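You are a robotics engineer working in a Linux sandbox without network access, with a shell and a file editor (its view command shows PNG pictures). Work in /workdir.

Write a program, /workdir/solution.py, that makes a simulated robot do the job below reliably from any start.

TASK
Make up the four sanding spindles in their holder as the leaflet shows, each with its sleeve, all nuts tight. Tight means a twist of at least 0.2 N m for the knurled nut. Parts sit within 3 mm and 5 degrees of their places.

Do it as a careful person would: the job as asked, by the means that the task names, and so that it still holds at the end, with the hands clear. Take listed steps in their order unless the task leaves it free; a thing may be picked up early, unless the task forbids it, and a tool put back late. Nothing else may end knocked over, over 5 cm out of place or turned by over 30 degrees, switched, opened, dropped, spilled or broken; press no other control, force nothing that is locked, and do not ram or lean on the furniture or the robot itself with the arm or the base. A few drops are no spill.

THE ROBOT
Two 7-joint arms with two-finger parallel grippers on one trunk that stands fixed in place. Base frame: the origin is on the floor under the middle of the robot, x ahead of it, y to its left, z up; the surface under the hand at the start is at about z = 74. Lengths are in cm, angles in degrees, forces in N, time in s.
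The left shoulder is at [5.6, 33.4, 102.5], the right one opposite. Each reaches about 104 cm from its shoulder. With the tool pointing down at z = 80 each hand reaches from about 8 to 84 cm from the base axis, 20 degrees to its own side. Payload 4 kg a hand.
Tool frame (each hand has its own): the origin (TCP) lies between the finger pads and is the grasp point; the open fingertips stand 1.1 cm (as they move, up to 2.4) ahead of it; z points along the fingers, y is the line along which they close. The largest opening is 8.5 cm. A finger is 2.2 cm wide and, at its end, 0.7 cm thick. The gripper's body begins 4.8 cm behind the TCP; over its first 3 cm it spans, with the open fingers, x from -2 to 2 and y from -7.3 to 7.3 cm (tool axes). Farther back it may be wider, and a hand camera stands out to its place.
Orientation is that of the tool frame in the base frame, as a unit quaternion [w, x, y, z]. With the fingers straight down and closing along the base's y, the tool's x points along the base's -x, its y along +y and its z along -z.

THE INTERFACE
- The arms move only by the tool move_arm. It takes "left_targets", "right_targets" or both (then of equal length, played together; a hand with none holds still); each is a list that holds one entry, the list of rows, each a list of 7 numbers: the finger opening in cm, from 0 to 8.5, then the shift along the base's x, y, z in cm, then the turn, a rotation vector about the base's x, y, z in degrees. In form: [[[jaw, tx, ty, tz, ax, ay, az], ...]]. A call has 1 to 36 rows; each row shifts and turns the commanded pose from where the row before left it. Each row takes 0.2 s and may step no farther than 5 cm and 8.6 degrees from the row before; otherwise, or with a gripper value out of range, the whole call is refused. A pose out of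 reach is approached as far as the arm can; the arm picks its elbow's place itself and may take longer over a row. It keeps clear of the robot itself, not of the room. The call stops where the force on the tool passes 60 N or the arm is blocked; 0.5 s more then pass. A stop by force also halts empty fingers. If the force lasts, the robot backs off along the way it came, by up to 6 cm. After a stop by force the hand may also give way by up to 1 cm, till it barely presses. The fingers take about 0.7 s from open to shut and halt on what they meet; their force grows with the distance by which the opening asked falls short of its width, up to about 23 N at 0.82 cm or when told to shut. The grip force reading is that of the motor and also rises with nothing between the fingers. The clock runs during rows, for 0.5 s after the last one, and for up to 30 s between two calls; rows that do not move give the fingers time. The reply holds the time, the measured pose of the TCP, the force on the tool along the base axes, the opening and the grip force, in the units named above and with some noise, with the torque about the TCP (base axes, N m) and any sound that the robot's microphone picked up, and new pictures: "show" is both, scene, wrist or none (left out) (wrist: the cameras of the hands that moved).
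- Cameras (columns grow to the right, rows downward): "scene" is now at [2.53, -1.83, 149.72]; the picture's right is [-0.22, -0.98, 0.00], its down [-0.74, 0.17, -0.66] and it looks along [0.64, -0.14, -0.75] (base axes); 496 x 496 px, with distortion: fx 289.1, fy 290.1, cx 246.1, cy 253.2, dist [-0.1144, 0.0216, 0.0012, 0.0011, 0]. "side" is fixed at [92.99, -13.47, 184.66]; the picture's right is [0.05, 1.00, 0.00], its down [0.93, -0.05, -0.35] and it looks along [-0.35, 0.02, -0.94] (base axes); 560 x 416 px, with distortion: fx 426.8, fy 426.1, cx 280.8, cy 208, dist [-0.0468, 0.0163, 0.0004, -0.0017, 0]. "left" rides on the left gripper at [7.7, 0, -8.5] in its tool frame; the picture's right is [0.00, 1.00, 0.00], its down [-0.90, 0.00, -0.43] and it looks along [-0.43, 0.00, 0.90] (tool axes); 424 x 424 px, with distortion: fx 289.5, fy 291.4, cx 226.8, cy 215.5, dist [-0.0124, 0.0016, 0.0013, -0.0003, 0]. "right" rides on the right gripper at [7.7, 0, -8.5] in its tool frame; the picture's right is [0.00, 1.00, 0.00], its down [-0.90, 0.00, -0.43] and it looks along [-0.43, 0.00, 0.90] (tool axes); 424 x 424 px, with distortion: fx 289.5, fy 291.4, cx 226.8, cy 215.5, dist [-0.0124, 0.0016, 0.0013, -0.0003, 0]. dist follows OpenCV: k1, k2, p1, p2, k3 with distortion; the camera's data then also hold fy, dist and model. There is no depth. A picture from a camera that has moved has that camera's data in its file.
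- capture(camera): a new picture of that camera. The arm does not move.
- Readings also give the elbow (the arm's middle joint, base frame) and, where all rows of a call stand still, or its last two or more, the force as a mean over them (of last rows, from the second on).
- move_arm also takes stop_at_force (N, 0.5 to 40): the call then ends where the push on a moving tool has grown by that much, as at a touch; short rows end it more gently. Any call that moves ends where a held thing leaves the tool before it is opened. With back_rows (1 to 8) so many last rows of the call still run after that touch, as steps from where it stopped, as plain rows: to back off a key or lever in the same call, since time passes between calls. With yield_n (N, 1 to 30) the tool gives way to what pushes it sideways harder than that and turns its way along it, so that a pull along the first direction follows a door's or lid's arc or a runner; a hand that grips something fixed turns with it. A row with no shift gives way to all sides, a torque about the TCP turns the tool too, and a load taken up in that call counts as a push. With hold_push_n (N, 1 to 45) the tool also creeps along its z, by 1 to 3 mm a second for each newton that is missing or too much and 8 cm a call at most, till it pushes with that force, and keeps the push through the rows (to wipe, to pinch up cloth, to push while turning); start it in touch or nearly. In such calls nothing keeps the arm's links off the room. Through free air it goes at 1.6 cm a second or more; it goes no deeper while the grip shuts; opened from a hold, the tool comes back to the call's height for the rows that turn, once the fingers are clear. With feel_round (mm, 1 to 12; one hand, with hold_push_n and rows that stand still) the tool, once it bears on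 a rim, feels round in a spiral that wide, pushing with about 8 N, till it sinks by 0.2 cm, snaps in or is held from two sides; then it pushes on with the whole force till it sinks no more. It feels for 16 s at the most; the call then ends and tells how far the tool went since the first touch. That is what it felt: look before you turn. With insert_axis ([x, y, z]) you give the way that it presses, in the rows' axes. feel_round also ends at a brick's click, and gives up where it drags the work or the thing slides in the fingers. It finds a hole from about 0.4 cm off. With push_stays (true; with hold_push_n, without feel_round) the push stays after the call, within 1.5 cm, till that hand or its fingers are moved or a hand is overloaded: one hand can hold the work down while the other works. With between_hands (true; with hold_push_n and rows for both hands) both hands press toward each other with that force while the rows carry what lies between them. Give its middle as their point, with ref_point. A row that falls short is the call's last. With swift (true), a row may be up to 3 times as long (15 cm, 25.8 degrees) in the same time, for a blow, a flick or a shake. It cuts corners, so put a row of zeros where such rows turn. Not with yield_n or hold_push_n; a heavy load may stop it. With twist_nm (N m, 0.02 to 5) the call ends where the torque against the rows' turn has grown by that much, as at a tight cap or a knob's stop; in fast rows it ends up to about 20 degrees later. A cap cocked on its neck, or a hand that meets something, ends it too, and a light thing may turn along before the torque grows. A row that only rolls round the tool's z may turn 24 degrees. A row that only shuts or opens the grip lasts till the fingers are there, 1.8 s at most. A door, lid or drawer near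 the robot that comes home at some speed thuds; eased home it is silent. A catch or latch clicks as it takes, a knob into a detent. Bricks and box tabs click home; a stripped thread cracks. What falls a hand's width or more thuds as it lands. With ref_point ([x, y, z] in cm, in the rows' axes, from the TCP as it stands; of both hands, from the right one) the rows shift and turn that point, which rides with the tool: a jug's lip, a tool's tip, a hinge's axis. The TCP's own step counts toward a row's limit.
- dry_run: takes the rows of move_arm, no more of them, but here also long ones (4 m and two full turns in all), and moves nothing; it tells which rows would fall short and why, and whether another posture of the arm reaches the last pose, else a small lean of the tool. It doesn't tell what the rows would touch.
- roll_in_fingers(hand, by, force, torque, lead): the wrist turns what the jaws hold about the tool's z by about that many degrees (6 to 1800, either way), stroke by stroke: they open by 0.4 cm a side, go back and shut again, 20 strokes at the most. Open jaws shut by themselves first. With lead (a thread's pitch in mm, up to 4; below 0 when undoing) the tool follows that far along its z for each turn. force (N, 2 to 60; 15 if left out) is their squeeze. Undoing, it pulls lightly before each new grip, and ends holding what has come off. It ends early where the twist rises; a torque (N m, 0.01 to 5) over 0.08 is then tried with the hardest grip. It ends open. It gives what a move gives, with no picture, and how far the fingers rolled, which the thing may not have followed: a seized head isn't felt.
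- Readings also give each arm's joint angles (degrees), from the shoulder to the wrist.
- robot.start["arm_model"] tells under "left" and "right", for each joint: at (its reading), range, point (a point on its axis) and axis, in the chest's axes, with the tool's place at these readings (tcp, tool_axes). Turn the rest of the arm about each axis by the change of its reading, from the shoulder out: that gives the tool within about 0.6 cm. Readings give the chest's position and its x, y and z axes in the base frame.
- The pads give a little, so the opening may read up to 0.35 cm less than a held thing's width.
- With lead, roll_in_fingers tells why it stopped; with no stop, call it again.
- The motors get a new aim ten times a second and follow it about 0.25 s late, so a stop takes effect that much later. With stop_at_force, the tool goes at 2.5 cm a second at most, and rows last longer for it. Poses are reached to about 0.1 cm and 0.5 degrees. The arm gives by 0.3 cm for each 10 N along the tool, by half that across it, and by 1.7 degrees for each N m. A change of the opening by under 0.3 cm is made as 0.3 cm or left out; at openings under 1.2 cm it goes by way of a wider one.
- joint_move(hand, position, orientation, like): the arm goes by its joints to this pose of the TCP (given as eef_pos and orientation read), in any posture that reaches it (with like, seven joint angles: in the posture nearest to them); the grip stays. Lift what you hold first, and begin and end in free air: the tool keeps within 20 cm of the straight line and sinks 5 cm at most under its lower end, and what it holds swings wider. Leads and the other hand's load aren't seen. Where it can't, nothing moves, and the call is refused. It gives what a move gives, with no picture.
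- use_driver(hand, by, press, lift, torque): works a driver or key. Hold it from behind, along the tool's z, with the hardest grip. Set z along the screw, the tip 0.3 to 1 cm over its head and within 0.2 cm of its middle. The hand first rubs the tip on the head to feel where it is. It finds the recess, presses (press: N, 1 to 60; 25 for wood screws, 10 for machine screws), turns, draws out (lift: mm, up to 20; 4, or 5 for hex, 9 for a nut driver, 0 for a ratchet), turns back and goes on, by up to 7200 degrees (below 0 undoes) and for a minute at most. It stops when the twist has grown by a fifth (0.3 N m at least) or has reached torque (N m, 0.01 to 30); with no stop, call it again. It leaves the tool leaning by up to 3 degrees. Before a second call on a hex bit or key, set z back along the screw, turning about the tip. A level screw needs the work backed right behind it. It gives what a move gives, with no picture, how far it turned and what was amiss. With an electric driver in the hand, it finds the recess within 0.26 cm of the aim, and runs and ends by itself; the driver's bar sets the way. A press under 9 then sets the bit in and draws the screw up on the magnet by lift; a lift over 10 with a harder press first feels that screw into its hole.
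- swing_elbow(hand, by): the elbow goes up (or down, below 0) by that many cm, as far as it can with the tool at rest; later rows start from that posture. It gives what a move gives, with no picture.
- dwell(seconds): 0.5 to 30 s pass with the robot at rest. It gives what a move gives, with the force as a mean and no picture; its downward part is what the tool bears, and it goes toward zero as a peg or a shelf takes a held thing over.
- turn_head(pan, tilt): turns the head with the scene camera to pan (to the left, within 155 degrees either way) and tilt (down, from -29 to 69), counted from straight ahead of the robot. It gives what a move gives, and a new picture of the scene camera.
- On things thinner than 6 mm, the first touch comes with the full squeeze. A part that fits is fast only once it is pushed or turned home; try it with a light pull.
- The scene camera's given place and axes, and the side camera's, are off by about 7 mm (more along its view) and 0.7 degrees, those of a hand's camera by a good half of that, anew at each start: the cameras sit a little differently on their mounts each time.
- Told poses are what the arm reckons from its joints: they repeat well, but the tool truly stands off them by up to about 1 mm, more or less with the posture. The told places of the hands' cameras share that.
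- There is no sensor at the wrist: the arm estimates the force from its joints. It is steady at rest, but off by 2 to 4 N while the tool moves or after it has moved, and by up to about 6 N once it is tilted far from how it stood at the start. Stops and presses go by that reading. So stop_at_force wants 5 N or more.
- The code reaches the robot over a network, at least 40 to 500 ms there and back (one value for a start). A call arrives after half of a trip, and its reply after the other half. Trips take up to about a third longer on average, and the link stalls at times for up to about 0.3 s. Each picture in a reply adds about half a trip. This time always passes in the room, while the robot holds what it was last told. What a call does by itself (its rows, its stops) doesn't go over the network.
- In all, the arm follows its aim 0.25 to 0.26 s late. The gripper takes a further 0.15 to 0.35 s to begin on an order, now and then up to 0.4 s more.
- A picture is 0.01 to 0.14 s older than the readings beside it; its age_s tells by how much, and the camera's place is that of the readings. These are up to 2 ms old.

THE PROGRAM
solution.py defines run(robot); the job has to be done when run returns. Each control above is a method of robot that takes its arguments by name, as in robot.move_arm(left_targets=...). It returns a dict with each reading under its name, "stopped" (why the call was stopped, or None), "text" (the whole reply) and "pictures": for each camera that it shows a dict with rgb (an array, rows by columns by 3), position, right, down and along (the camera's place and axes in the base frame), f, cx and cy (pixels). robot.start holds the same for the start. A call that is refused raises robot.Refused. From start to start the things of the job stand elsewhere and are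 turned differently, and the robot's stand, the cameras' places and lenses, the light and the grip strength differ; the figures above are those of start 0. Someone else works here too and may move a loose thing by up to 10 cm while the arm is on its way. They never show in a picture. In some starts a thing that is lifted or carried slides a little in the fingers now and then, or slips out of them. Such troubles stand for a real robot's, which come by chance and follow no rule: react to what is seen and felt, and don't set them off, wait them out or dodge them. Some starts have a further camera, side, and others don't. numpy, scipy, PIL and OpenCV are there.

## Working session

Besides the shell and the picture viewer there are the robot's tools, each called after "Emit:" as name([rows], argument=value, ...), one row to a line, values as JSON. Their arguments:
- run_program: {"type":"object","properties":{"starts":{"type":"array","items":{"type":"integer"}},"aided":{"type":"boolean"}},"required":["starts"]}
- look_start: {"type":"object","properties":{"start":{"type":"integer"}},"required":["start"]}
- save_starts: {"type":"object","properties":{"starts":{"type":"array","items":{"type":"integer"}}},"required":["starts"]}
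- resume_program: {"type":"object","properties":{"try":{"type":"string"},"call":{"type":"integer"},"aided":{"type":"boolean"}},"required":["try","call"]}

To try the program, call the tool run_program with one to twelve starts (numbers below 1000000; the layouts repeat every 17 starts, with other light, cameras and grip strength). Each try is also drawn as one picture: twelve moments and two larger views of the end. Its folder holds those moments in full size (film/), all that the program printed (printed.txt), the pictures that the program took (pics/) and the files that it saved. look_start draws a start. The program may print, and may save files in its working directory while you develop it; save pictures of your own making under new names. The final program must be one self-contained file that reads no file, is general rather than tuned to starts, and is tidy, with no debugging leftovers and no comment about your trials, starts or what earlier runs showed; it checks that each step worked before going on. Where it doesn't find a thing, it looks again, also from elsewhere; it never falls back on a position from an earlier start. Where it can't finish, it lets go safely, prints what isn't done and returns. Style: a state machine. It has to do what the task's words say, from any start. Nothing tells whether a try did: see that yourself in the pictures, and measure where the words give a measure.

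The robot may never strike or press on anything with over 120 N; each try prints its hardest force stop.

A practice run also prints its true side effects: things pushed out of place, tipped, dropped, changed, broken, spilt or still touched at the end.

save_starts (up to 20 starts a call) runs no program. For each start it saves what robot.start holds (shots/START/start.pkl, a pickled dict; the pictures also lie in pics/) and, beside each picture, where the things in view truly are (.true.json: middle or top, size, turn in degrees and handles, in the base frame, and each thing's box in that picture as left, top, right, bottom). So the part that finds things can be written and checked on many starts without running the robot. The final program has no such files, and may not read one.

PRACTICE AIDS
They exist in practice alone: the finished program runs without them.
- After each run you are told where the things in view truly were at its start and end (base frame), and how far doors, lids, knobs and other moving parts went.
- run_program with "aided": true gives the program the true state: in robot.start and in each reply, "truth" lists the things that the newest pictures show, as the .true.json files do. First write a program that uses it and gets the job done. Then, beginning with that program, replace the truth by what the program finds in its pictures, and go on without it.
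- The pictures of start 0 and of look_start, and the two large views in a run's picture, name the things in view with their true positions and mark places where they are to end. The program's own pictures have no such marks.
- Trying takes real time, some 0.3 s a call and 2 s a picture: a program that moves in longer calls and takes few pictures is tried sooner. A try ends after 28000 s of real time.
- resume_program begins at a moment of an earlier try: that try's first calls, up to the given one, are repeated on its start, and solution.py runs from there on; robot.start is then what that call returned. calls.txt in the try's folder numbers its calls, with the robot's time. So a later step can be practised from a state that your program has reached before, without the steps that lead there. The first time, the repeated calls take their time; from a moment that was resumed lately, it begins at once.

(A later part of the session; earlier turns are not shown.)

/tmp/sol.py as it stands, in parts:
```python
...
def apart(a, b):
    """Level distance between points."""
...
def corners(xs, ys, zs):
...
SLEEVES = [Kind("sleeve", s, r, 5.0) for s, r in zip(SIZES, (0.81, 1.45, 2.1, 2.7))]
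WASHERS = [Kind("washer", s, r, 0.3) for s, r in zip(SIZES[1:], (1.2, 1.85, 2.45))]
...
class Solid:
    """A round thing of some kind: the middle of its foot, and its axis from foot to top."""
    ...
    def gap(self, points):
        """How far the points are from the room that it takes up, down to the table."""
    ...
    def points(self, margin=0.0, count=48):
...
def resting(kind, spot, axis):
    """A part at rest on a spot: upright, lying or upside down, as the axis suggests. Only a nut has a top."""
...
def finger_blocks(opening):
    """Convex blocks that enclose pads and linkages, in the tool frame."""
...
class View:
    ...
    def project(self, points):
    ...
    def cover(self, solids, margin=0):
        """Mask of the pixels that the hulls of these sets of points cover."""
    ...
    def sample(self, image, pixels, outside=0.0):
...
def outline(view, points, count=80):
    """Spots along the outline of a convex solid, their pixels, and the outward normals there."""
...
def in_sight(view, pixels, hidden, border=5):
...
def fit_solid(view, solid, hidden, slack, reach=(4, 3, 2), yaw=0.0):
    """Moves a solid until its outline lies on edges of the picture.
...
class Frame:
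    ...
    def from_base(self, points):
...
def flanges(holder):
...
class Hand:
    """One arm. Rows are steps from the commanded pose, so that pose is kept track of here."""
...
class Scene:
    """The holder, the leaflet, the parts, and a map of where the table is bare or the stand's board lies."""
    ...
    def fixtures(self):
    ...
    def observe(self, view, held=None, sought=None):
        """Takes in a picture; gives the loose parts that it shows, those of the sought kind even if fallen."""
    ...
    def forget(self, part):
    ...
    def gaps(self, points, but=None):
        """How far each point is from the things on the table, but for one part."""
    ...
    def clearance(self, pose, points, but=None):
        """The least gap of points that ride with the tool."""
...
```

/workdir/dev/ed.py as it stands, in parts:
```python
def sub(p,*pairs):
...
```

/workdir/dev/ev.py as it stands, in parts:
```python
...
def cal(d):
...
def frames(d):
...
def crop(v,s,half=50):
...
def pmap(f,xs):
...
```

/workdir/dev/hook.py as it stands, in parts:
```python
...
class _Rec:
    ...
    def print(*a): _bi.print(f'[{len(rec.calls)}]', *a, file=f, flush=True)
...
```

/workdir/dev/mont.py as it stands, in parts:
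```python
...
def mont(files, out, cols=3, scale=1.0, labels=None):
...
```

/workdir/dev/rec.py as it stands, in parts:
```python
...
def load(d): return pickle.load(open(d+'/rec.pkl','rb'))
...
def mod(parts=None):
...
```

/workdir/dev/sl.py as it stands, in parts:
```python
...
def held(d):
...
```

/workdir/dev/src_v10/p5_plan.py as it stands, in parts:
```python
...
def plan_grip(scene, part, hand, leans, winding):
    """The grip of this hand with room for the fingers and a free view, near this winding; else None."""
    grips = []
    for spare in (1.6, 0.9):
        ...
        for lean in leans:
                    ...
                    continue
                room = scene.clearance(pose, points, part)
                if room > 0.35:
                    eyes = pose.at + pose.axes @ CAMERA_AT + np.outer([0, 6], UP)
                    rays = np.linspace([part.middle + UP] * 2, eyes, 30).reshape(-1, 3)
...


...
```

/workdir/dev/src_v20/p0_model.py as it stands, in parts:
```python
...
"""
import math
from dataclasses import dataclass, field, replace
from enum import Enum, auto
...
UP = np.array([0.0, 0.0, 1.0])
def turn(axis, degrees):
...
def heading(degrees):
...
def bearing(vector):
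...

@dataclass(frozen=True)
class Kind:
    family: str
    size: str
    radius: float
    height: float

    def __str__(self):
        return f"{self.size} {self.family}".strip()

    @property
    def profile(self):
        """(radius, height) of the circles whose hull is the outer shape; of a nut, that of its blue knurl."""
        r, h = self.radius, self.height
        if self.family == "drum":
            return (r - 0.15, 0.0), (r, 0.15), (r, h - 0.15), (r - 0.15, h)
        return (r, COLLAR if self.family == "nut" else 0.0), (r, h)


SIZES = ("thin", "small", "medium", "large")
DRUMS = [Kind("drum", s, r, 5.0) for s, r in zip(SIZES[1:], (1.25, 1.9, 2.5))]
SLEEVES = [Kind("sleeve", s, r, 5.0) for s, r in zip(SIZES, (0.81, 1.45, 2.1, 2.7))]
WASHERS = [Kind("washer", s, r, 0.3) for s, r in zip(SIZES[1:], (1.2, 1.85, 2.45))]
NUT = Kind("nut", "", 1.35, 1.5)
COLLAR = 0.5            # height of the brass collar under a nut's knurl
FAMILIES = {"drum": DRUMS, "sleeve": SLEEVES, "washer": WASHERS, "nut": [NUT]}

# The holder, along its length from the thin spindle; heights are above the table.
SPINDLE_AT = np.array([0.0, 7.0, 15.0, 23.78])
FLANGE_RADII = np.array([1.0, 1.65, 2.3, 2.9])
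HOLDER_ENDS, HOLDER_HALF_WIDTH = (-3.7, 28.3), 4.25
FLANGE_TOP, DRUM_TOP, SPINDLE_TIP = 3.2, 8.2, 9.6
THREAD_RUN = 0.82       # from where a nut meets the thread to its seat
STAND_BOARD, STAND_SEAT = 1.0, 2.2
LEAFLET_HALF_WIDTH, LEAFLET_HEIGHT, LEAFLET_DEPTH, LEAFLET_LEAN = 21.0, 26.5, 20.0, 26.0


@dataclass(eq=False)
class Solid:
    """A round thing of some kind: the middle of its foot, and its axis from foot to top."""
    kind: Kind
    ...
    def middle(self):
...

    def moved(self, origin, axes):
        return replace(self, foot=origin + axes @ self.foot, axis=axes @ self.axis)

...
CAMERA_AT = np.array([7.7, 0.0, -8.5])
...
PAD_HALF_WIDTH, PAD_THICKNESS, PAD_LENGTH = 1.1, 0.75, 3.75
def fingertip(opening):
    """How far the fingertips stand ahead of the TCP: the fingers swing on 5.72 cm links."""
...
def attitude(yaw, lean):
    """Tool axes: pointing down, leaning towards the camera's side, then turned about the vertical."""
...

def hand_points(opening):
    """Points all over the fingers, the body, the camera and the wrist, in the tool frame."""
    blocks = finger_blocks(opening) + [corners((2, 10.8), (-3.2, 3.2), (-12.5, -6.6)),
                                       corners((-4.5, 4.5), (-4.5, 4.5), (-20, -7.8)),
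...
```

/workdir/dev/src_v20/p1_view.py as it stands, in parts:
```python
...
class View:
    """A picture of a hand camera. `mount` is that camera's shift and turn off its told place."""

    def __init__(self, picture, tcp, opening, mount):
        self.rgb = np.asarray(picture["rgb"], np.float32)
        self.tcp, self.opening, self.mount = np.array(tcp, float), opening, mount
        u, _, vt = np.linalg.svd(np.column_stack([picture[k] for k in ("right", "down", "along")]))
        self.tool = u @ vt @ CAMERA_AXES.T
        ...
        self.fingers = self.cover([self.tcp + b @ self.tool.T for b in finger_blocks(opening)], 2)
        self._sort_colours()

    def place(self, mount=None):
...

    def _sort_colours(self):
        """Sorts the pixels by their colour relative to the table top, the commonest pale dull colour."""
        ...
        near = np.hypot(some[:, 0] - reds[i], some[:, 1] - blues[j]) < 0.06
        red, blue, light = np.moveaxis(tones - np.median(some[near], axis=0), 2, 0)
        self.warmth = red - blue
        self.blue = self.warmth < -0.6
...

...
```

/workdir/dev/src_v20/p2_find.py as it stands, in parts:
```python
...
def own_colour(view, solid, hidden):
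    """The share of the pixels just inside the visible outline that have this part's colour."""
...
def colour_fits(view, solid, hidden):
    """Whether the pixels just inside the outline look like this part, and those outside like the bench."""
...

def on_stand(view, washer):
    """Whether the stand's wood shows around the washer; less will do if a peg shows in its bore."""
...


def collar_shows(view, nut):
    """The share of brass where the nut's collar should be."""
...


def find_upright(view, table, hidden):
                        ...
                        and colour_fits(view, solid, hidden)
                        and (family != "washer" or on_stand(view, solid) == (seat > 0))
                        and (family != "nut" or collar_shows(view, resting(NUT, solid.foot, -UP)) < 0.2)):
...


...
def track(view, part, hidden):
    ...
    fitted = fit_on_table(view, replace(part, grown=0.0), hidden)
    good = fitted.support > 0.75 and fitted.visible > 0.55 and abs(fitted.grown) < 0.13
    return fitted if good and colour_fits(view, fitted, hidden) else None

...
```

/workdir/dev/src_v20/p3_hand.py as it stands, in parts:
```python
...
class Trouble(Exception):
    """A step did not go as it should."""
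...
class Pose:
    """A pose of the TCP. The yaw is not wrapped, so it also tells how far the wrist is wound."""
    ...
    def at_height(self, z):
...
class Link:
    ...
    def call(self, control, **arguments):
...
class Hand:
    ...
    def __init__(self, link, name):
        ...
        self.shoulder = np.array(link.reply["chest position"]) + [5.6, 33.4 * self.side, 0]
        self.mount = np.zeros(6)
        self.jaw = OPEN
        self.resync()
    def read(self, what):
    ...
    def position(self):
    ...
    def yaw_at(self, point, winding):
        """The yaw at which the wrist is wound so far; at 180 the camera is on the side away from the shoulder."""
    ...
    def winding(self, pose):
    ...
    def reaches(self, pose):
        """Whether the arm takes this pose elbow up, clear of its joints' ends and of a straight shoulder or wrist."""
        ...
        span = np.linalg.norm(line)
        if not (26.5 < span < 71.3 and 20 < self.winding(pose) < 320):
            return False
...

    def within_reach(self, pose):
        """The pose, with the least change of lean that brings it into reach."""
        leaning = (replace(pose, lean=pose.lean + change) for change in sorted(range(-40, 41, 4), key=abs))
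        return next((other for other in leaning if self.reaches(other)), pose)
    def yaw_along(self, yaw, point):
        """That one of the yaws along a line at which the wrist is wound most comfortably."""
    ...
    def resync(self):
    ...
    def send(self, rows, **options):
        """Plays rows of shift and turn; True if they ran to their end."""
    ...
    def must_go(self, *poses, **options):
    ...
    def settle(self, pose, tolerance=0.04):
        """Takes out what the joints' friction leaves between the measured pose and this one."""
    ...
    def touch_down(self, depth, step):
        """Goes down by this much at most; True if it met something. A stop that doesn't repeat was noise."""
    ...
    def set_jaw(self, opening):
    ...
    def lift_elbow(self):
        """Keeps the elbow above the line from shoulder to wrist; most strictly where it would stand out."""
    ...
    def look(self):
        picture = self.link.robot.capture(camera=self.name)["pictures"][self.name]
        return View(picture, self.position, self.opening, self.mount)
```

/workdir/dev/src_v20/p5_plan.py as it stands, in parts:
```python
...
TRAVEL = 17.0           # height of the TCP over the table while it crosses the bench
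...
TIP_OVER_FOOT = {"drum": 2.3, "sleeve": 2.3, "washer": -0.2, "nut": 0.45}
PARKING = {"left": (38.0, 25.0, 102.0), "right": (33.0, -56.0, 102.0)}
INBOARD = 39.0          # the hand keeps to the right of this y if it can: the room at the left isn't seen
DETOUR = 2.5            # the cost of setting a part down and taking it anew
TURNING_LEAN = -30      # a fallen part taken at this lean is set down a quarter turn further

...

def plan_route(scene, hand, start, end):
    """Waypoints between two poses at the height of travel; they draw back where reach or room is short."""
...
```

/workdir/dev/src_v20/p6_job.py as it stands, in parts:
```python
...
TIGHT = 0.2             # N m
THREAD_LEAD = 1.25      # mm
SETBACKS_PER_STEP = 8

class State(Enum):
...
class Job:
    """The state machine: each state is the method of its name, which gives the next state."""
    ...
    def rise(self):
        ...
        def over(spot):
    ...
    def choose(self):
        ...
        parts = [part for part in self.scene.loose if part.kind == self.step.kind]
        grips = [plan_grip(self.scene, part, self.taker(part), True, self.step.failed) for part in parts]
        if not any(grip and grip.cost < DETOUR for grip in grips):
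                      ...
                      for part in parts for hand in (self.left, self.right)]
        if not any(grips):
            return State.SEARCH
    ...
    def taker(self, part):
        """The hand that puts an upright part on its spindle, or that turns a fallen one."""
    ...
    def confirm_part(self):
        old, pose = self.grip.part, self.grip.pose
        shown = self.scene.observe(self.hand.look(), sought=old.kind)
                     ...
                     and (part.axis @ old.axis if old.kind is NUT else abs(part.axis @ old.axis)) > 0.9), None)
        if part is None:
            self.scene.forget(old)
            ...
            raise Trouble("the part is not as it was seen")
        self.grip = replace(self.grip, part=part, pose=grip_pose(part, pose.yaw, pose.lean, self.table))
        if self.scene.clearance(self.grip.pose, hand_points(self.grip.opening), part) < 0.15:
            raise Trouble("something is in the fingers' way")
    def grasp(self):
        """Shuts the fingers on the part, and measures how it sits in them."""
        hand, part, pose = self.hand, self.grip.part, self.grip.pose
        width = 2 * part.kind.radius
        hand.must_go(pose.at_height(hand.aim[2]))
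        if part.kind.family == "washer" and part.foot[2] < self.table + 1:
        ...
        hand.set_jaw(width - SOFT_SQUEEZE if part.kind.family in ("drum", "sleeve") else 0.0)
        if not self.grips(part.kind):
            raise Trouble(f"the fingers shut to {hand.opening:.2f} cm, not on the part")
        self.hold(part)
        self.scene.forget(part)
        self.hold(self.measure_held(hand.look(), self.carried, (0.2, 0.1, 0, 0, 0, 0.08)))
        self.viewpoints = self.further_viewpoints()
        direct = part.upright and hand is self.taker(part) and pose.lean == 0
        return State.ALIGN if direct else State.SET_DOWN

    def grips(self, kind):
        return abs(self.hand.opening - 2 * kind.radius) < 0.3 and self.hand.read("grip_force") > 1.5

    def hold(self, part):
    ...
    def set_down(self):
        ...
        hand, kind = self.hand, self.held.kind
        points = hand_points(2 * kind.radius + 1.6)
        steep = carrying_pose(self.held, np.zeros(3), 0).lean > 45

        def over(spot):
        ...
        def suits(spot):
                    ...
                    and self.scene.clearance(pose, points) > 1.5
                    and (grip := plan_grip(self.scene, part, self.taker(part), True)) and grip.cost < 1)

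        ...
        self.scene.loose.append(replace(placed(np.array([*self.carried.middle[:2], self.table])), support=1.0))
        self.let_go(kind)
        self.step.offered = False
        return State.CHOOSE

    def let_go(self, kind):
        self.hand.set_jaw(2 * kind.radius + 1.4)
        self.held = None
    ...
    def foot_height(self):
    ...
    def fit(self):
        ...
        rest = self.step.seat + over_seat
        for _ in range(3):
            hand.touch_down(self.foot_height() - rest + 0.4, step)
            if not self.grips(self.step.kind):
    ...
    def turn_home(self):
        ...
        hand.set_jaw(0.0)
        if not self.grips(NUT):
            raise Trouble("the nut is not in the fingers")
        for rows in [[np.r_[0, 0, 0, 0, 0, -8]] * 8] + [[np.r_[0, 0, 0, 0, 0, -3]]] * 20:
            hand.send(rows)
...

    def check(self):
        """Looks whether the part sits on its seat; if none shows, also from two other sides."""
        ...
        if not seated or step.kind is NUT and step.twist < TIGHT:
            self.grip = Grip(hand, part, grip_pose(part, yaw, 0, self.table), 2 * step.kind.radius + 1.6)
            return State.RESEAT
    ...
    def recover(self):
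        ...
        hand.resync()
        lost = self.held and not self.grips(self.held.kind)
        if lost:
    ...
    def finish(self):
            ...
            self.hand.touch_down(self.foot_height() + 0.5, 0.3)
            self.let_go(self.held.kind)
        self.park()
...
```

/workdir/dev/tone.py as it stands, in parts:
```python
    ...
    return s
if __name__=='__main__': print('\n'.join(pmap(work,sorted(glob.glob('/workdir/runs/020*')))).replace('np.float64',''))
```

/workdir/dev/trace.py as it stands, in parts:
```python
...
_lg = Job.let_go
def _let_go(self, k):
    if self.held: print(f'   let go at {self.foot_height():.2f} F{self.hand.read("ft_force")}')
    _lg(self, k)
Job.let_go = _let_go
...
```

```bash
cd /workdir; cat > /tmp/g.py <<'E'
import sys; sys.path.insert(0,'/workdir/dev')
from rec import *
S=mod()
out=pickle.load(open('runs/021_start0/g.pkl','rb'))
ims=[]
for r,c in out:
    p=c['pictures']['scene']; im=np.ascontiguousarray(p['rgb'][...,::-1]); k=3
    im=cv2.resize(im,None,fx=k,fy=k,interpolation=cv2.INTER_CUBIC)
    R=np.column_stack([p[q] for q in('right','down','along')])
    w,x,y,z=r['right_orientation']; A=S.Rotation.from_quat([x,y,z,w]).as_matrix(); t=np.array(r['right_eef_pos'])
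    K=np.array([[p['f'],0,p['cx']],[0,p.get('fy',p['f']),p['cy']],[0,0,1]])
    def pr(P):
        L=(t+P@A.T-p['position'])@R
        return cv2.projectPoints(L,np.zeros(3),np.zeros(3),K,np.array(p['dist'],float))[0][:,0]*k+1
    B=S.finger_blocks(r['right_opening'])+[S.corners((2,10.8),(-3.2,3.2),(-12.5,-6.6)),S.corners((-4.5,4.5),(-4.5,4.5),(-20,-7.8))]
    for b in B: cv2.polylines(im,[cv2.convexHull(np.int32(pr(b)))],True,(0,255,0),1)
    c0=np.int32(pr(np.array([[0,0,-9.]]))[0]); h=400
    im=np.pad(im,((h,h),(h,h),(0,0)))[c0[1]+100:c0[1]+2*h-100,c0[0]:c0[0]+2*h]; ims.append(im)
cv2.imwrite('dev/m.png',np.hstack(ims))
E
python3 /tmp/g.py
```

```text
(no output)
```

View /workdir/dev/m.png

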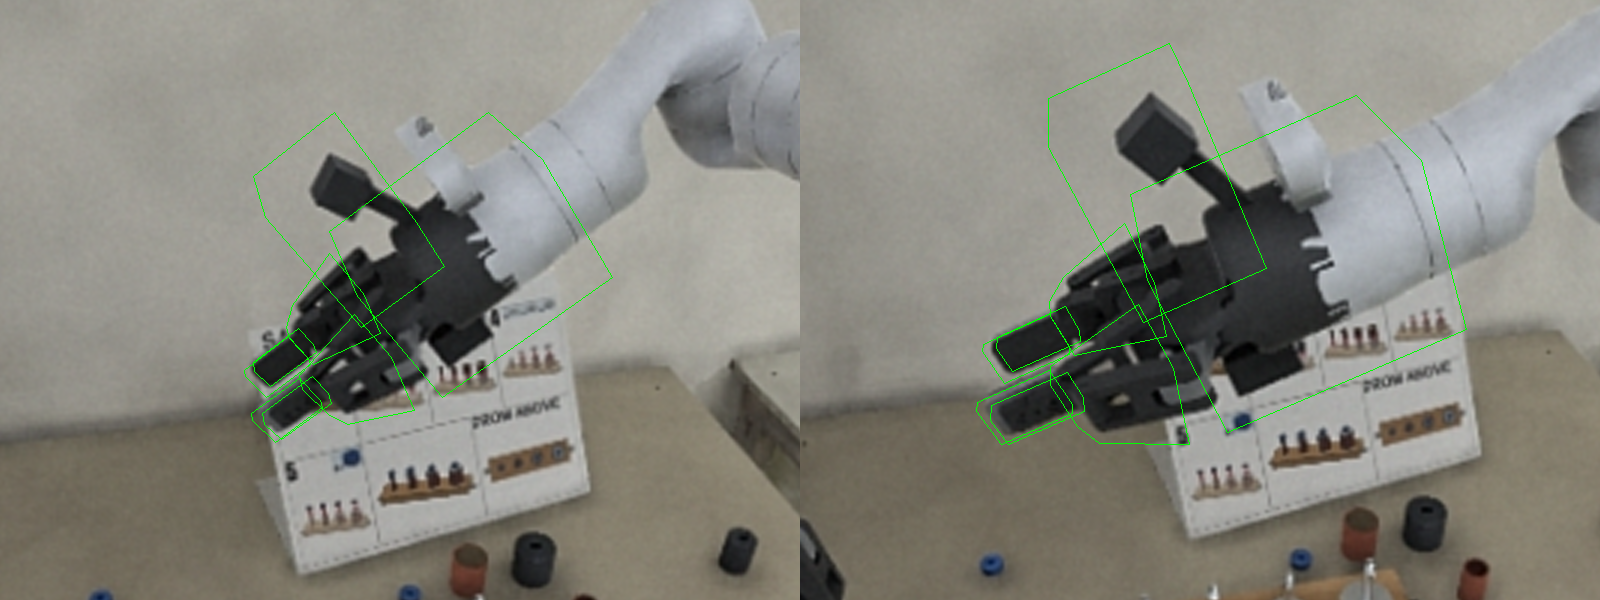

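```bash
cd /workdir; cat > dev/ws.py <<'E'
# washer on stand / on table: peg and wood statistics
from ev import *
def work(d):
    R=[]
    for v,sc in frames(d):
        hid=v.fingers|v.cover(sc.fixtures(),1)
        for t in v.T:
            if t.kind.family!='washer' or t.where!='loose' or 3<t.t['tilt']<177: continue
            _,px,_=S.outline(v,t.points())
            if S.in_sight(v,px,hid).mean()<.6 or S.apart(t.foot,v.eye)>1.5*(v.eye[2]-74): continue
            f=S.fit_solid(v,t,hid,(.3,.3,0,0,0,.1))
            if f.support<.65: continue
            bore=v.project(S.replace(f,grown=.2-f.kind.radius).points(count=8))
            peg=np.percentile(v.sample(v.warmth,bore),75)
            wood=v.sample(v.wood&~hid,v.project(f.points(1.2))).mean()
            R.append((t.foot[2]>75.5,t.kind.radius,np.linalg.norm(v.eye-t.foot),peg,wood,d[-2:],v.i,cv2.resize(crop(v,t,40),None,fx=2,fy=2)))
    return R
R=sum(pmap(work,sorted(sum((glob.glob('/workdir/runs/'+a) for a in sys.argv[1:]),[]))),[])
for on in (1,0):
  for lo,hi in ((0,20),(20,32),(32,99)):
    A=np.array([r[3:5] for r in R if r[0]==on and lo<r[2]<=hi])
    if len(A): print(on,lo,hi,len(A),'peg',np.percentile(A[:,0],[0,5,50,95,100]),'wood',np.percentile(A[:,1],[0,5,50,95,100]))
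on=sorted([r for r in R if r[0]],key=lambda r:r[3])[:16]; off=sorted([r for r in R if not r[0]],key=lambda r:-r[3])[:16]; cl=[r for r in R if r[0] and r[2]<20][:8]
mont([r[-1] for r in on+off+cl],'/workdir/dev/m.png',8,1,[f'{int(r[0])} p{r[3]:.2f} w{r[4]:.2f}' for r in on+off+cl])
E
cd dev; time python3 ws.py '020*' '010*'
```

```text
1 0 20 117 peg [0.24 0.26 0.31 0.4  0.43] wood [0.21 0.23 0.59 0.75 0.83]
1 20 32 149 peg [-0.14  0.2   0.26  0.31  0.44] wood [0.11 0.21 0.51 0.8  0.84]
1 32 99 279 peg [-0.04  0.04  0.14  0.23  0.31] wood [0.04 0.21 0.56 0.83 0.87]
0 0 20 72 peg [-0.06 -0.04  0.    0.04  0.05] wood [0.   0.   0.   0.   0.03]
0 20 32 83 peg [-0.04 -0.03 -0.    0.03  0.04] wood [0. 0. 0. 0. 0.]
0 32 99 15 peg [-0.18 -0.17 -0.1  -0.04 -0.  ] wood [0. 0. 0. 0. 0.]
real	0m42.321s
user	1m15.321s
sys	0m5.775s
```

View /workdir/dev/m.png

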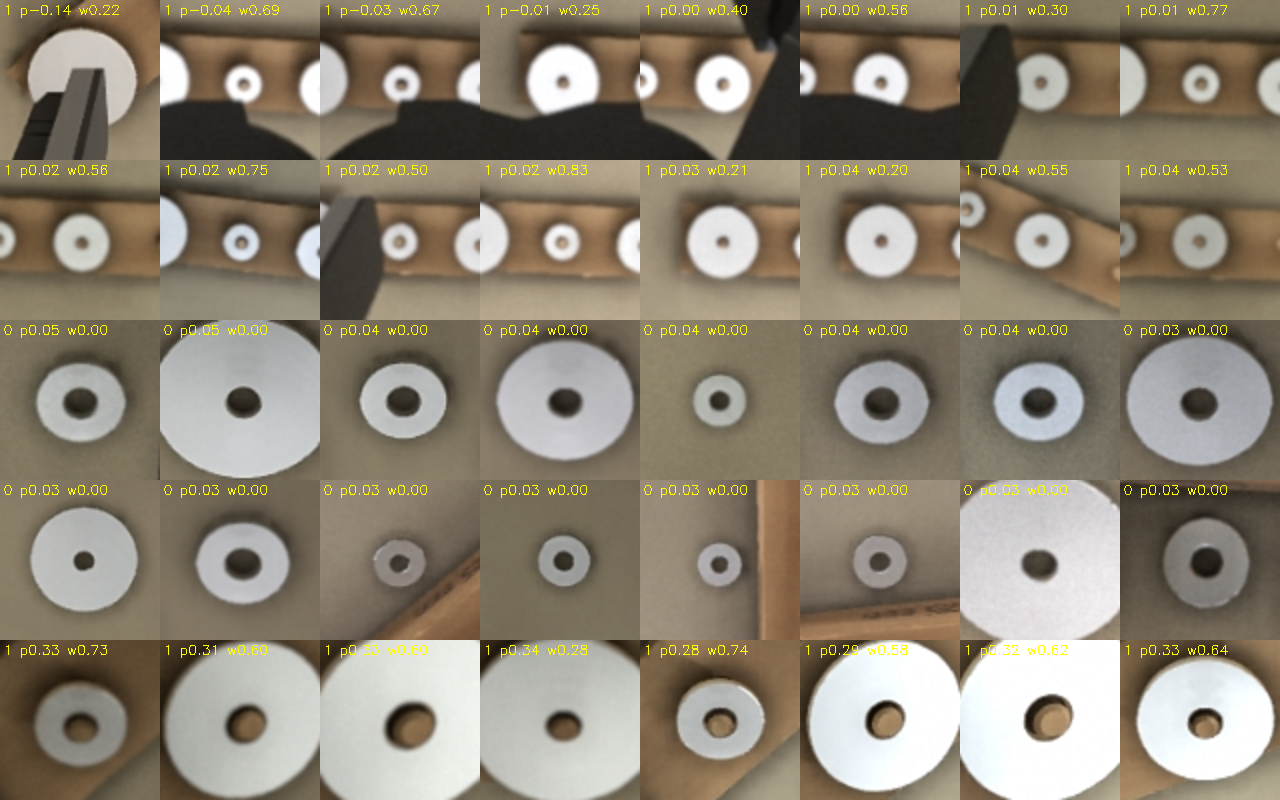

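```bash
cd /workdir; cat > /tmp/e.py <<'E'
import sys; sys.path.insert(0,'/workdir/dev')
from ed import sub
sub('p0_model.py',
('''    def moved(self, origin, axes):''','''    def width(self, line):
        """How wide it is between jaws that close along this line."""
        return self.kind.height if abs(self.axis @ line) > 0.7 else 2 * self.kind.radius

    def moved(self, origin, axes):'''),
('corners((2, 10.8), (-3.2, 3.2), (-12.5, -6.6))','corners((2, 10.8), (-2.5, 2.5), (-12.5, -7.0))'))
sub('p1_view.py',
('''    """A picture of a hand camera. `mount` is that camera's shift and turn off its told place."""

    def __init__(self, picture, tcp, opening, mount):''','''    """A picture of a hand camera.

    `mount` is that camera's shift and turn off its told place, `tones` are the table's in its earlier pictures.
    """

    def __init__(self, picture, tcp, opening, mount, tones=()):'''),
('''        self._sort_colours()
''','''        self._sort_colours(tones)
'''),
('''    def _sort_colours(self):''','''    def _sort_colours(self, earlier):'''),
('''        red, blue, light = np.moveaxis(tones - np.median(some[near], axis=0), 2, 0)
''','''        self.tone = np.median(some[near], axis=0)
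        if len(earlier) > 2 and np.abs(self.tone - np.median(earlier, axis=0))[:2].max() > 0.05:
            self.tone = np.median(earlier, axis=0)
        red, blue, light = np.moveaxis(tones - self.tone, 2, 0)
'''))
sub('p2_find.py',
(('def on_stand(','def collar_shows('),'''def on_stand(view, washer, hidden):
    """Whether the stand's peg shows in the washer's bore; from afar, whether the stand shows around it."""
    if np.linalg.norm(view.eye - washer.foot) > 30:
        return view.sample(view.wood & ~hidden, view.project(washer.points(1.2))).mean() > 0.1
    bore = view.project(replace(washer, grown=0.2 - washer.kind.radius).points(count=8))
    return np.percentile(view.sample(view.warmth, bore), 75) > 0.12


'''),
('on_stand(view, solid) ==','on_stand(view, solid, hidden) =='),
('''abs(fitted.grown) < 0.13
    return fitted if good and colour_fits(view, fitted, hidden) else None''','''abs(fitted.grown) < 0.16
    return fitted if good and own_colour(view, fitted, hidden) > 0.25 else None'''))
sub('p3_hand.py',
('''        self.mount = np.zeros(6)
''','''        self.mount, self.tones = np.zeros(6), []
'''),
('span < 71.3','span < 72.0'),
('''        return View(picture, self.position, self.opening, self.mount)''','''        view = View(picture, self.position, self.opening, self.mount, self.tones)
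        self.tones.append(view.tone)
        return view'''),
('''    def within_reach(self, pose):
        """The pose, with the least change of lean that brings it into reach."""
        leaning = (replace(pose, lean=pose.lean + change) for change in sorted(range(-40, 41, 4), key=abs))''','''    def within_reach(self, pose, most=40):
        """The pose, with the least change of lean that brings it into reach."""
        leaning = (replace(pose, lean=pose.lean + change) for change in sorted(range(-most, most + 1, 4), key=abs))'''))
sub('p5_plan.py',
(('@dataclass\nclass Grip','def plan_route('),'''@dataclass
class Grip:
    """A way to take a part."""
    hand: Hand
    part: Solid
    pose: Pose
    spare: float = 1.6      # by how much the jaws are wider than the part as they come down
    cost: float = 0.0

    @property
    def width(self):
        return self.part.width(self.pose.axes[:, 1])

    @property
    def opening(self):
        return self.width + self.spare

    def following(self, part):
        """The same grip on the part as it is seen now."""
        swing = (bearing(part.axis) - bearing(self.part.axis) + 90) % 180 - 90 if part.lying else 0.0
        at = part.middle + turn("z", swing) @ (self.pose.at - self.part.middle)
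        return replace(self, part=part, pose=Pose(at, self.pose.yaw + swing, self.pose.lean))


def grip_pose(part, yaw, lean, table):
    """The pose at which the shut fingers hold a part in its middle."""
    axes, sin = attitude(yaw, lean), math.sin(math.radians(lean))
    if part.upright:
        is_washer = part.kind.family == "washer"
        back = 0.85 if is_washer and lean else PAD_HALF_WIDTH * min(2 * sin, 0.6)
        floor = table + (0.05 if is_washer else 0.35) + (PAD_HALF_WIDTH - back) * sin
        tips = np.array([*part.foot[:2], max(part.foot[2] + TIP_OVER_FOOT[part.kind.family], floor)])
    else:
        back, tips = 0.0, part.bottom + max(part.half_height - 1.0, 0.2 + PAD_HALF_WIDTH * abs(sin)) * UP
        if lean < 0:    # the pads must clear the table after the turn, too
            tips = tips + min(0.3, part.width(heading(yaw)) / 2 - 1.15) * heading(yaw)
    return Pose(tips - axes @ [-back, 0, fingertip(part.width(axes[:, 1]))], yaw, lean)


def carrying_pose(held, spot, yaw):
    """The pose at which a held part, given in the tool frame, rests on a spot, as upright as the lean allows."""
    lean = 0 if abs(held.axis[1]) > 0.7 else (math.degrees(math.atan2(held.axis[0], -held.axis[2])) + 20) % 90 - 20
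    return Pose(spot - held.moved(0, attitude(yaw, lean)).bottom, yaw, lean)


def can_work(hand, pose, table):
    """Whether the hand can come down to this pose, clear of the other one in its parking place."""
    other = PARKING["right" if hand.name == "left" else "left"]
    return (hand.reaches(pose) and hand.reaches(pose.at_height(min(pose.at[2] + 5.5, table + TRAVEL)))
            and hand.reaches(hand.within_reach(pose.at_height(table + TRAVEL), 12))
            and min(apart(pose.at, other), apart(pose.wrist, other)) > 22)


def grip_yaws(part, hand, by_ends=False):
    """The yaws at which the jaws close on the part's sides, or on the ends of one that lies."""
    if not part.lying:
        return [hand.yaw_at(part.middle, winding) for winding in range(25, 320, 10)]
    along = hand.yaw_along(bearing(part.axis) + 90 * by_ends, part.middle)
    return [along - 180, along, along + 180]


def direct_poses(part, hand, table):
    """Poses, with their costs, that put an upright part straight on its spindle or turn a fallen one the right way."""
    for yaw in grip_yaws(part, hand):
        if not (part.kind is NUT and part.lying and part.axis @ heading(yaw) > 0):
            yield grip_pose(part, yaw, 0 if part.upright else TURNING_LEAN, table), 0.0


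def fetching_poses(part, hand, table):
    """Poses, with their costs, in which a part is only brought to a better place."""
    for yaw in grip_yaws(part, hand):
        for lean in range(0, 50, 10):
            yield grip_pose(part, yaw, lean, table), DETOUR + lean / 20


def awkward_poses(part, hand, table):
    """Like fetching_poses, for a part in a tight place: by its ends, off its middle, or higher up."""
    is_washer = part.kind.family == "washer"
    for yaw in grip_yaws(part, hand) + (grip_yaws(part, hand, True) if part.lying else []):
        for lean in range(0, 50, 5):
            pose = grip_pose(part, yaw, lean, table)
            shifts = (0, 0.6, -0.6) if lean <= (0 if is_washer else 20) else (0,)
            for shift, lift in itertools.product(shifts, (0,) if is_washer else (0, 0.6)):
                cost = DETOUR + lean / 20 + abs(shift) + 2 * lift
                yield replace(pose, at=pose.at + shift * heading(yaw) + lift * UP), cost


def plan_grip(scene, part, hand, poses, failed=()):
    """The best grip at one of these poses, with room and a free view, unlike those that failed; else None."""
    poses = [(pose, cost) for pose, cost in poses(part, hand, scene.table) if can_work(hand, pose, scene.table)]
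    grips = []
    for spare, penalty in ((1.6, 0), (0.8, 1)):
        for pose, cost in poses:
            grip = Grip(hand, part, pose, spare)
            points = hand_points(grip.opening)
            if (room := scene.clearance(pose, points, part)) > LEAST_ROOM:
                eyes = pose.at + pose.axes @ CAMERA_AT + np.outer([0, 6], UP)
                rays = np.linspace([part.middle + UP] * 2, eyes, 30).reshape(-1, 3)
                sight = scene.gaps(rays, part).min() - part.kind.radius
                outboard = (pose.at + points @ pose.axes.T)[:, 1].max() - INBOARD
                repeats = sum(old.hand is hand and apart(old.pose.at, pose.at) < 2 and abs(old.pose.yaw - pose.yaw) < 45
                              for old in failed)
                grip.cost = (cost + penalty + ((hand.winding(pose) - 170) / 150) ** 2 + 2 * max(0, 1.5 - room)
                             + 10 * max(0, 0.4 - room) + max(0, -sight) + max(0, outboard) + 2 * repeats)
                grips.append(grip)
        if any(grip.cost < DETOUR for grip in grips):
            break
    return min(grips, key=lambda grip: grip.cost, default=None)


'''),
('''TURNING_LEAN =''','''LEAST_ROOM = 0.15       # between the hand and anything but the part
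TURNING_LEAN ='''))
sub('p0_model.py',('import math\n','import functools\nimport itertools\nimport math\n'),('def hand_points(opening):','@functools.lru_cache\ndef hand_points(opening):'))
sub('p6_job.py',
('SETBACKS_PER_STEP = 8','SETBACKS_PER_STEP = 14'),
(('''        grips = [plan_grip(self.scene, part, self.taker(part), True''','''        if not any(grips):'''),'''        grips = [plan_grip(self.scene, part, self.taker(part), direct_poses, self.step.failed) for part in parts]
        for poses, too_dear in ((fetching_poses, DETOUR), (awkward_poses, 3 * DETOUR)):
            if not any(grip and grip.cost < too_dear for grip in grips):
                grips += [plan_grip(self.scene, part, hand, poses, self.step.failed)
                          for part in parts for hand in (self.left, self.right)]
'''),
(('''        old, pose = self.grip.part''','''        if part is None:'''),'''        old = self.grip.part
        shown = self.scene.observe(self.hand.look(), sought=old.kind)
        part = next((part for part in shown if part.kind == old.kind
                     and apart(part.middle, old.middle) < 1.5 and abs(part.middle[2] - old.middle[2]) < 0.3
                     and (part.axis @ old.axis if old.kind is NUT else abs(part.axis @ old.axis)) > 0.9), None)
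'''),
('''        self.grip = replace(self.grip, part=part, pose=grip_pose(part, pose.yaw, pose.lean, self.table))
        if self.scene.clearance(self.grip.pose, hand_points(self.grip.opening), part) < 0.15:''','''        self.grip = self.grip.following(part)
        if self.scene.clearance(self.grip.pose, hand_points(self.grip.opening), part) < LEAST_ROOM - 0.1:'''),
('''        hand, part, pose = self.hand, self.grip.part, self.grip.pose
        width = 2 * part.kind.radius
''','''        hand, part, pose, width = self.hand, self.grip.part, self.grip.pose, self.grip.width
'''),
('''        if not self.grips(part.kind):
            raise Trouble(f"the fingers shut''','''        if not self.grips(width):
            raise Trouble(f"the fingers shut'''),
('''        direct = part.upright and hand is self.taker(part) and pose.lean == 0
''','''        direct = (part.upright and hand is self.taker(part) and pose.lean == 0
                  and np.linalg.norm(pose.at - grip_pose(part, pose.yaw, 0, self.table).at) < 0.4)
'''),
('''    def grips(self, kind):
        return abs(self.hand.opening - 2 * kind.radius) < 0.3 and self.hand.read("grip_force") > 1.5
''','''    def grips(self, width):
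        return abs(self.hand.opening - width) < 0.3 and self.hand.read("grip_force") > 1.5

    def still_holds(self):
        return self.grips(self.held.width([0, 1, 0]))
'''),
('''        points = hand_points(2 * kind.radius + 1.6)
''','''        points = hand_points(hand.opening + 1.6)
'''),
('self.taker(part), True)) and','self.taker(part), direct_poses)) and'),
('''        self.let_go(kind)
        self.step.offered''','''        self.let_go()
        self.step.offered'''),
('''    def let_go(self, kind):
        self.hand.set_jaw(2 * kind.radius + 1.4)''','''    def let_go(self):
        self.hand.set_jaw(self.hand.opening + 1.4)'''),
(('''        for _ in range(3):
            hand.touch_down(self.foot''','''    def check(self):'''),'''        for attempt in range(4):
            if attempt:
                hand.send([np.zeros(6)] * 2, hold_push_n=7, feel_round=3)
                hand.resync()
            hand.touch_down(self.foot_height() - rest + 0.4, step)
            if not self.still_holds():
                raise Trouble("the part has left the fingers")
            if self.foot_height() < rest + tolerance:
                break
        else:
            raise Trouble("the part does not go on")
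        if family == "nut":
            return State.TIGHTEN
        self.let_go()
        return State.CHECK

    def tighten(self):
        """Runs the nut down its thread until it stops, and turns it home twice over."""
        hand, step, self.held = self.hand, self.step, None
        step.twist = 0.0
        for _ in range(8):
            reply = self.link.call("roll_in_fingers", hand=hand.name, by=720, torque=TIGHT, lead=THREAD_LEAD)
            hand.resync()
            if reply["stopped"] and (first := self.turn_home()) and (second := self.turn_home()):
                step.twist = max(first, second)
                break
        hand.set_jaw(2 * NUT.radius + 1.4)
        self.rise()
        hand.lift_elbow()
        return State.CHECK

    def turn_home(self):
        """Turns the nut on with the hardest grip; gives the twist that it withstood, 0 if it still turned.

        While the fingers slide round a nut that stands, its knurl makes their opening ripple.
        They open before the hand stops, because the least turn back would loosen the nut.
        """
        hand, axis = self.hand, self.stations[self.step.spindle][2]
        start = Pose(np.array([*axis[:2], hand.position[2]]), hand.yaw_at(axis, 170) + 60)

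        def roll(by, rows=1):
            hand.send([np.r_[0, 0, 0, 0, 0, by]] * rows)
            return hand.opening, hand.read("moment")[2]

        hand.jaw = 2 * NUT.radius + 1.4
        hand.must_go(start)
        hand.settle(start)
        hand.set_jaw(0.0)
        if not self.grips(2 * NUT.radius):
            raise Trouble("the nut is not in the fingers")
        roll(-8, 8)
        openings, twists = np.transpose([roll(-3) for _ in range(20)])
        hand.jaw = 2 * NUT.radius + 1.4
        roll(-2, 6)
        if min(np.ptp(openings[:10]), np.ptp(openings[10:])) < 0.05:
            return 0.0
        return np.sort(twists)[-4:].mean() - np.mean([roll(7)[1] for _ in range(10)])

'''),
('''grip_pose(part, yaw, 0, self.table), 2 * step.kind.radius + 1.6)''','''grip_pose(part, yaw, 0, self.table))'''),
('''        if not self.grips(NUT):
            raise Trouble("the nut is not in the fingers")
        pose = hand.pose''','''        if not self.grips(2 * NUT.radius):
            raise Trouble("the nut is not in the fingers")
        pose = hand.pose'''),
('not self.grips(self.held.kind)','not self.still_holds()'),
('self.let_go(self.held.kind)','self.let_go()'))
s=open('/workdir/dev/trace.py').read()
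s=s.replace('def _let_go(self, k):','def _let_go(self):').replace('_lg(self, k)','_lg(self)')
s+='''
_th = Job.turn_home
def _turn_home(self):
    r = _th(self); print(f'   turned home {r:.2f}'); return r
Job.turn_home = _turn_home
'''
open('/workdir/dev/trace.py','w').write(s)
E
python3 /tmp/e.py; sh dev/build.sh trace hook; cat dev/lg.py dev/slips.py
```

```text
1695 solution.py
import sys,re
for d in sys.argv[1:]:
    print('##',d); L=open(d+'/log.txt').read().splitlines()
    for i,l in enumerate(L):
        if not re.match(r'\[\d+\] (t\d+ |   )',l): print(re.sub(r'the (right|left) hand stopped: stopped in |; the commanded pose.*| on the| spindle','',l)[:170])
    print(L[-1][:60])
from rec import *
for d in sorted(sum([glob.glob('/workdir/runs/'+a) for a in sys.argv[1:]],[])):
    st,calls=load(d)
    for i,(n,kw,r) in enumerate(calls):
        if isinstance(r,dict) and 'left the tool' in (r.get('stopped') or ''):
            h='left' if 'left_targets' in kw else 'right'
            R=np.array(kw[h+'_targets'][0]); 
            j=i
            while not(calls[j][0]=='capture'): j-=1
            g=[c[2] for c in calls[:j] if h+'_eef_pos' in c[2]][-1]
            p=np.array(r[h+'_eef_pos']); 
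            print(d[-11:],i+1,'t+%.1f'%(r['t']-g['t']),'grasp',g[h+'_eef_pos'],'o',g[h+'_opening'],'stop',p,'dist %.1f'%np.linalg.norm(p-g[h+'_eef_pos']),'rows',len(R),R[0,1:].round(1),r['stopped'][11:18], [l for l in r['text'].split('\n') if 'thud' in l or 'sound' in l])
```

```bash
cd /workdir; cat > dev/cov.py <<'E'
# coverage: which resting places have no grip
from ev import *
import time,types
def scene_of(d):
    st,_=load(d); link=types.SimpleNamespace(reply=st); hands=[S.Hand(link,'left'),S.Hand(link,'right')]
    H,M,L=cal(d); sc=S.Scene(H,L)
    for v,_ in itertools.islice(frames(d),13): sc.observe(v)
    return sc,hands
def work(d):
    sc,hands=scene_of(d); rng=np.random.default_rng(1); R=[]; L0=list(sc.loose); T=0
    for name,kind,ly,keep in (('nut lying',S.NUT,1,['nut']),('nut up',S.NUT,0,['nut']),('washer',S.WASHERS[0],0,['nut','washer']),('sleeve lying',S.SLEEVES[1],1,['nut','washer','sleeve'])):
        sc.mounted=[S.Solid(k,f.foot) for k,f in zip(S.SLEEVES,S.flanges(sc.holder))]; n=0
        while n<int(sys.argv[2]):
            sc.loose=[p for p in L0 if p.kind.family in keep]
            spot=np.array([rng.uniform(34,84),rng.uniform(-65,35),sc.table]); p=S.resting(kind,spot,S.heading(rng.uniform(0,360)) if ly else S.UP)
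            g=sc.gaps(p.points()).min()
            if sc.leaflet and sc.leaflet.from_base(spot)[0]>-1 and abs(sc.leaflet.from_base(spot)[1])<22: continue
            if g<0 or (g>1.5 and rng.random()<.9): continue
            n+=1; sc.loose.append(p); t=time.time()
            for tier,poses in enumerate((S.fetching_poses,S.awkward_poses,None)):
                if poses is None or any(S.plan_grip(sc,p,h,poses) for h in hands): break
            T=max(T,time.time()-t); R.append((name,spot,g,tier,p))
    im=np.full((600,1100,3),255,np.uint8); px=lambda P:np.int32(np.c_[(45-P[:,1])*9,(92-P[:,0])*9])
    for h in sc.fixtures(): cv2.polylines(im,[cv2.convexHull(px(h))],True,(0,0,0))
    for q in px(sc.grid[sc.board]): cv2.circle(im,tuple(map(int,q)),2,(90,140,190),-1)
    for p in L0: cv2.polylines(im,[cv2.convexHull(px(p.points()))],True,(200,200,200))
    for name,spot,g,tier,p in R: cv2.polylines(im,[cv2.convexHull(px(p.points()))],True,[(0,170,0),(255,120,0),(0,0,255)][tier],1+(tier==2))
    return R,im,T
if __name__=='__main__':
    O=pmap(work,sorted(glob.glob('/workdir/runs/'+sys.argv[1]))); R=sum((o[0] for o in O),[]); print('slowest',max(o[2] for o in O))
    for name in dict.fromkeys(r[0] for r in R):
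        for lo,hi in ((0,.5),(.5,1.5),(1.5,99)): print(name,lo,hi,np.bincount([r[3] for r in R if r[0]==name and lo<=r[2]<hi],minlength=3))
    ims=[cv2.resize(o[1],None,fx=.7,fy=.7,interpolation=cv2.INTER_AREA) for o in O[:4]]
    cv2.imwrite('/workdir/dev/m.png',np.vstack([np.hstack(ims[:2]),np.hstack(ims[2:4])]))
E
cd dev; time python3 cov.py '020_start3[4-7]' 40
```

```text
slowest 1.6403319835662842
nut lying 0 0.5 [ 7 20  8]
nut lying 0.5 1.5 [24 23  3]
nut lying 1.5 99 [73  2  0]
nut up 0 0.5 [31  3  3]
nut up 0.5 1.5 [59  0  1]
nut up 1.5 99 [63  0  0]
washer 0 0.5 [24  2  6]
washer 0.5 1.5 [52  1  1]
washer 1.5 99 [74  0  0]
sleeve lying 0 0.5 [24 17  1]
sleeve lying 0.5 1.5 [35 22  3]
sleeve lying 1.5 99 [49  8  1]
real	1m11.233s
user	2m18.791s
sys	0m0.812s
```

View /workdir/dev/m.png

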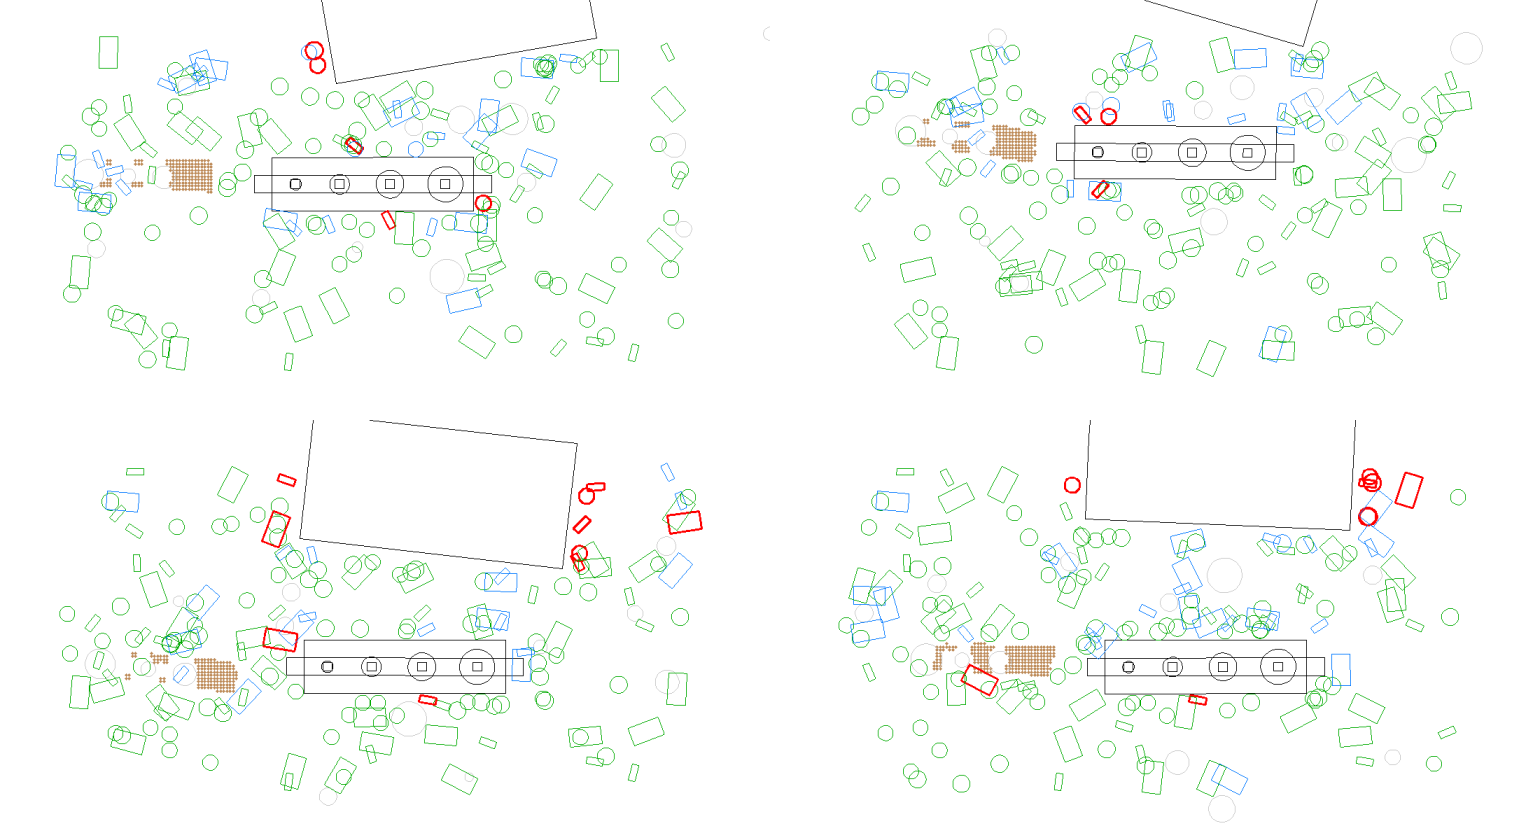

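```bash
cd /workdir; cat > /tmp/e.py <<'E'
import sys; sys.path.insert(0,'/workdir/dev')
from ed import sub
sub('p5_plan.py',
(('def grip_yaws(','def direct_poses('),'''def grip_yaws(part, hand, skews=(0,)):
    """The yaws at which to take a part: any if it stands, else those that are so far askew of its axis."""
    if not part.lying:
        return [hand.yaw_at(part.middle, winding) for winding in range(25, 320, 10)]
    return [hand.yaw_along(bearing(part.axis) + skew, part.middle) + more for skew in skews for more in (-180, 0, 180)]


'''),
(('def awkward_poses(','def plan_grip('),'''def awkward_poses(part, hand, table):
    """Like fetching_poses, for a part in a tight place: by its ends, askew, off its middle, or higher up."""
    is_washer = part.kind.family == "washer"
    for yaw, lean in itertools.product(grip_yaws(part, hand, (0, 90, -18, 18, 72, 108)), range(0, 50, 5)):
        pose = grip_pose(part, yaw, lean, table)
        shifts = (0, 0.6, -0.6) if lean <= (0 if is_washer else 20) else (0,)
        for shift, lift in itertools.product(shifts, (0,) if is_washer else (0, 0.6)):
            cost = DETOUR + lean / 20 + abs(shift) + 2 * lift + abs(skew(part, yaw)) / 15
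            yield replace(pose, at=pose.at + shift * heading(yaw) + lift * UP), cost


def skew(part, yaw):
    """By how much jaws at this yaw turn a part as they close on it."""
    return (yaw - bearing(part.axis) + 45) % 90 - 45 if part.lying else 0.0


'''),
('''            if (room := scene.clearance(pose, points, part)) > LEAST_ROOM:
''','''            room = scene.clearance(pose, points, part)
            if min(room, part.gap(pose.at + points @ pose.axes.T).min()) > LEAST_ROOM:
'''),
('''def grip_yaws(part, hand, skews=(0,)):''','''def grip_yaws(part, hand, angles=(0,)):'''),
('''those that are so far askew of its axis''','''those at these angles to its axis'''),
('''bearing(part.axis) + skew, part.middle) + more for skew in skews for''','''bearing(part.axis) + angle, part.middle) + more for angle in angles for'''))
sub('p6_job.py',
('''        self.hold(part)
        self.scene.forget(part)
''','''        axis = turn("z", skew(part, pose.yaw)) @ part.axis
        self.hold(replace(part, foot=part.middle - axis * part.kind.height / 2, axis=axis))
        self.scene.forget(part)
'''))
E
python3 /tmp/e.py; sh dev/build.sh trace hook; cd dev; time python3 cov.py '020_start3[4-7]' 40
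```

```text
1700 solution.py
slowest 1.9149653911590576
nut lying 0 0.5 [ 7 22  6]
nut lying 0.5 1.5 [24 24  2]
nut lying 1.5 99 [73  2  0]
nut up 0 0.5 [31  3  3]
nut up 0.5 1.5 [59  0  1]
nut up 1.5 99 [63  0  0]
washer 0 0.5 [24  2  6]
washer 0.5 1.5 [52  1  1]
washer 1.5 99 [74  0  0]
sleeve lying 0 0.5 [24 18  0]
sleeve lying 0.5 1.5 [35 25  0]
sleeve lying 1.5 99 [49  9  0]
real	1m25.917s
user	2m39.619s
sys	0m0.690s
```

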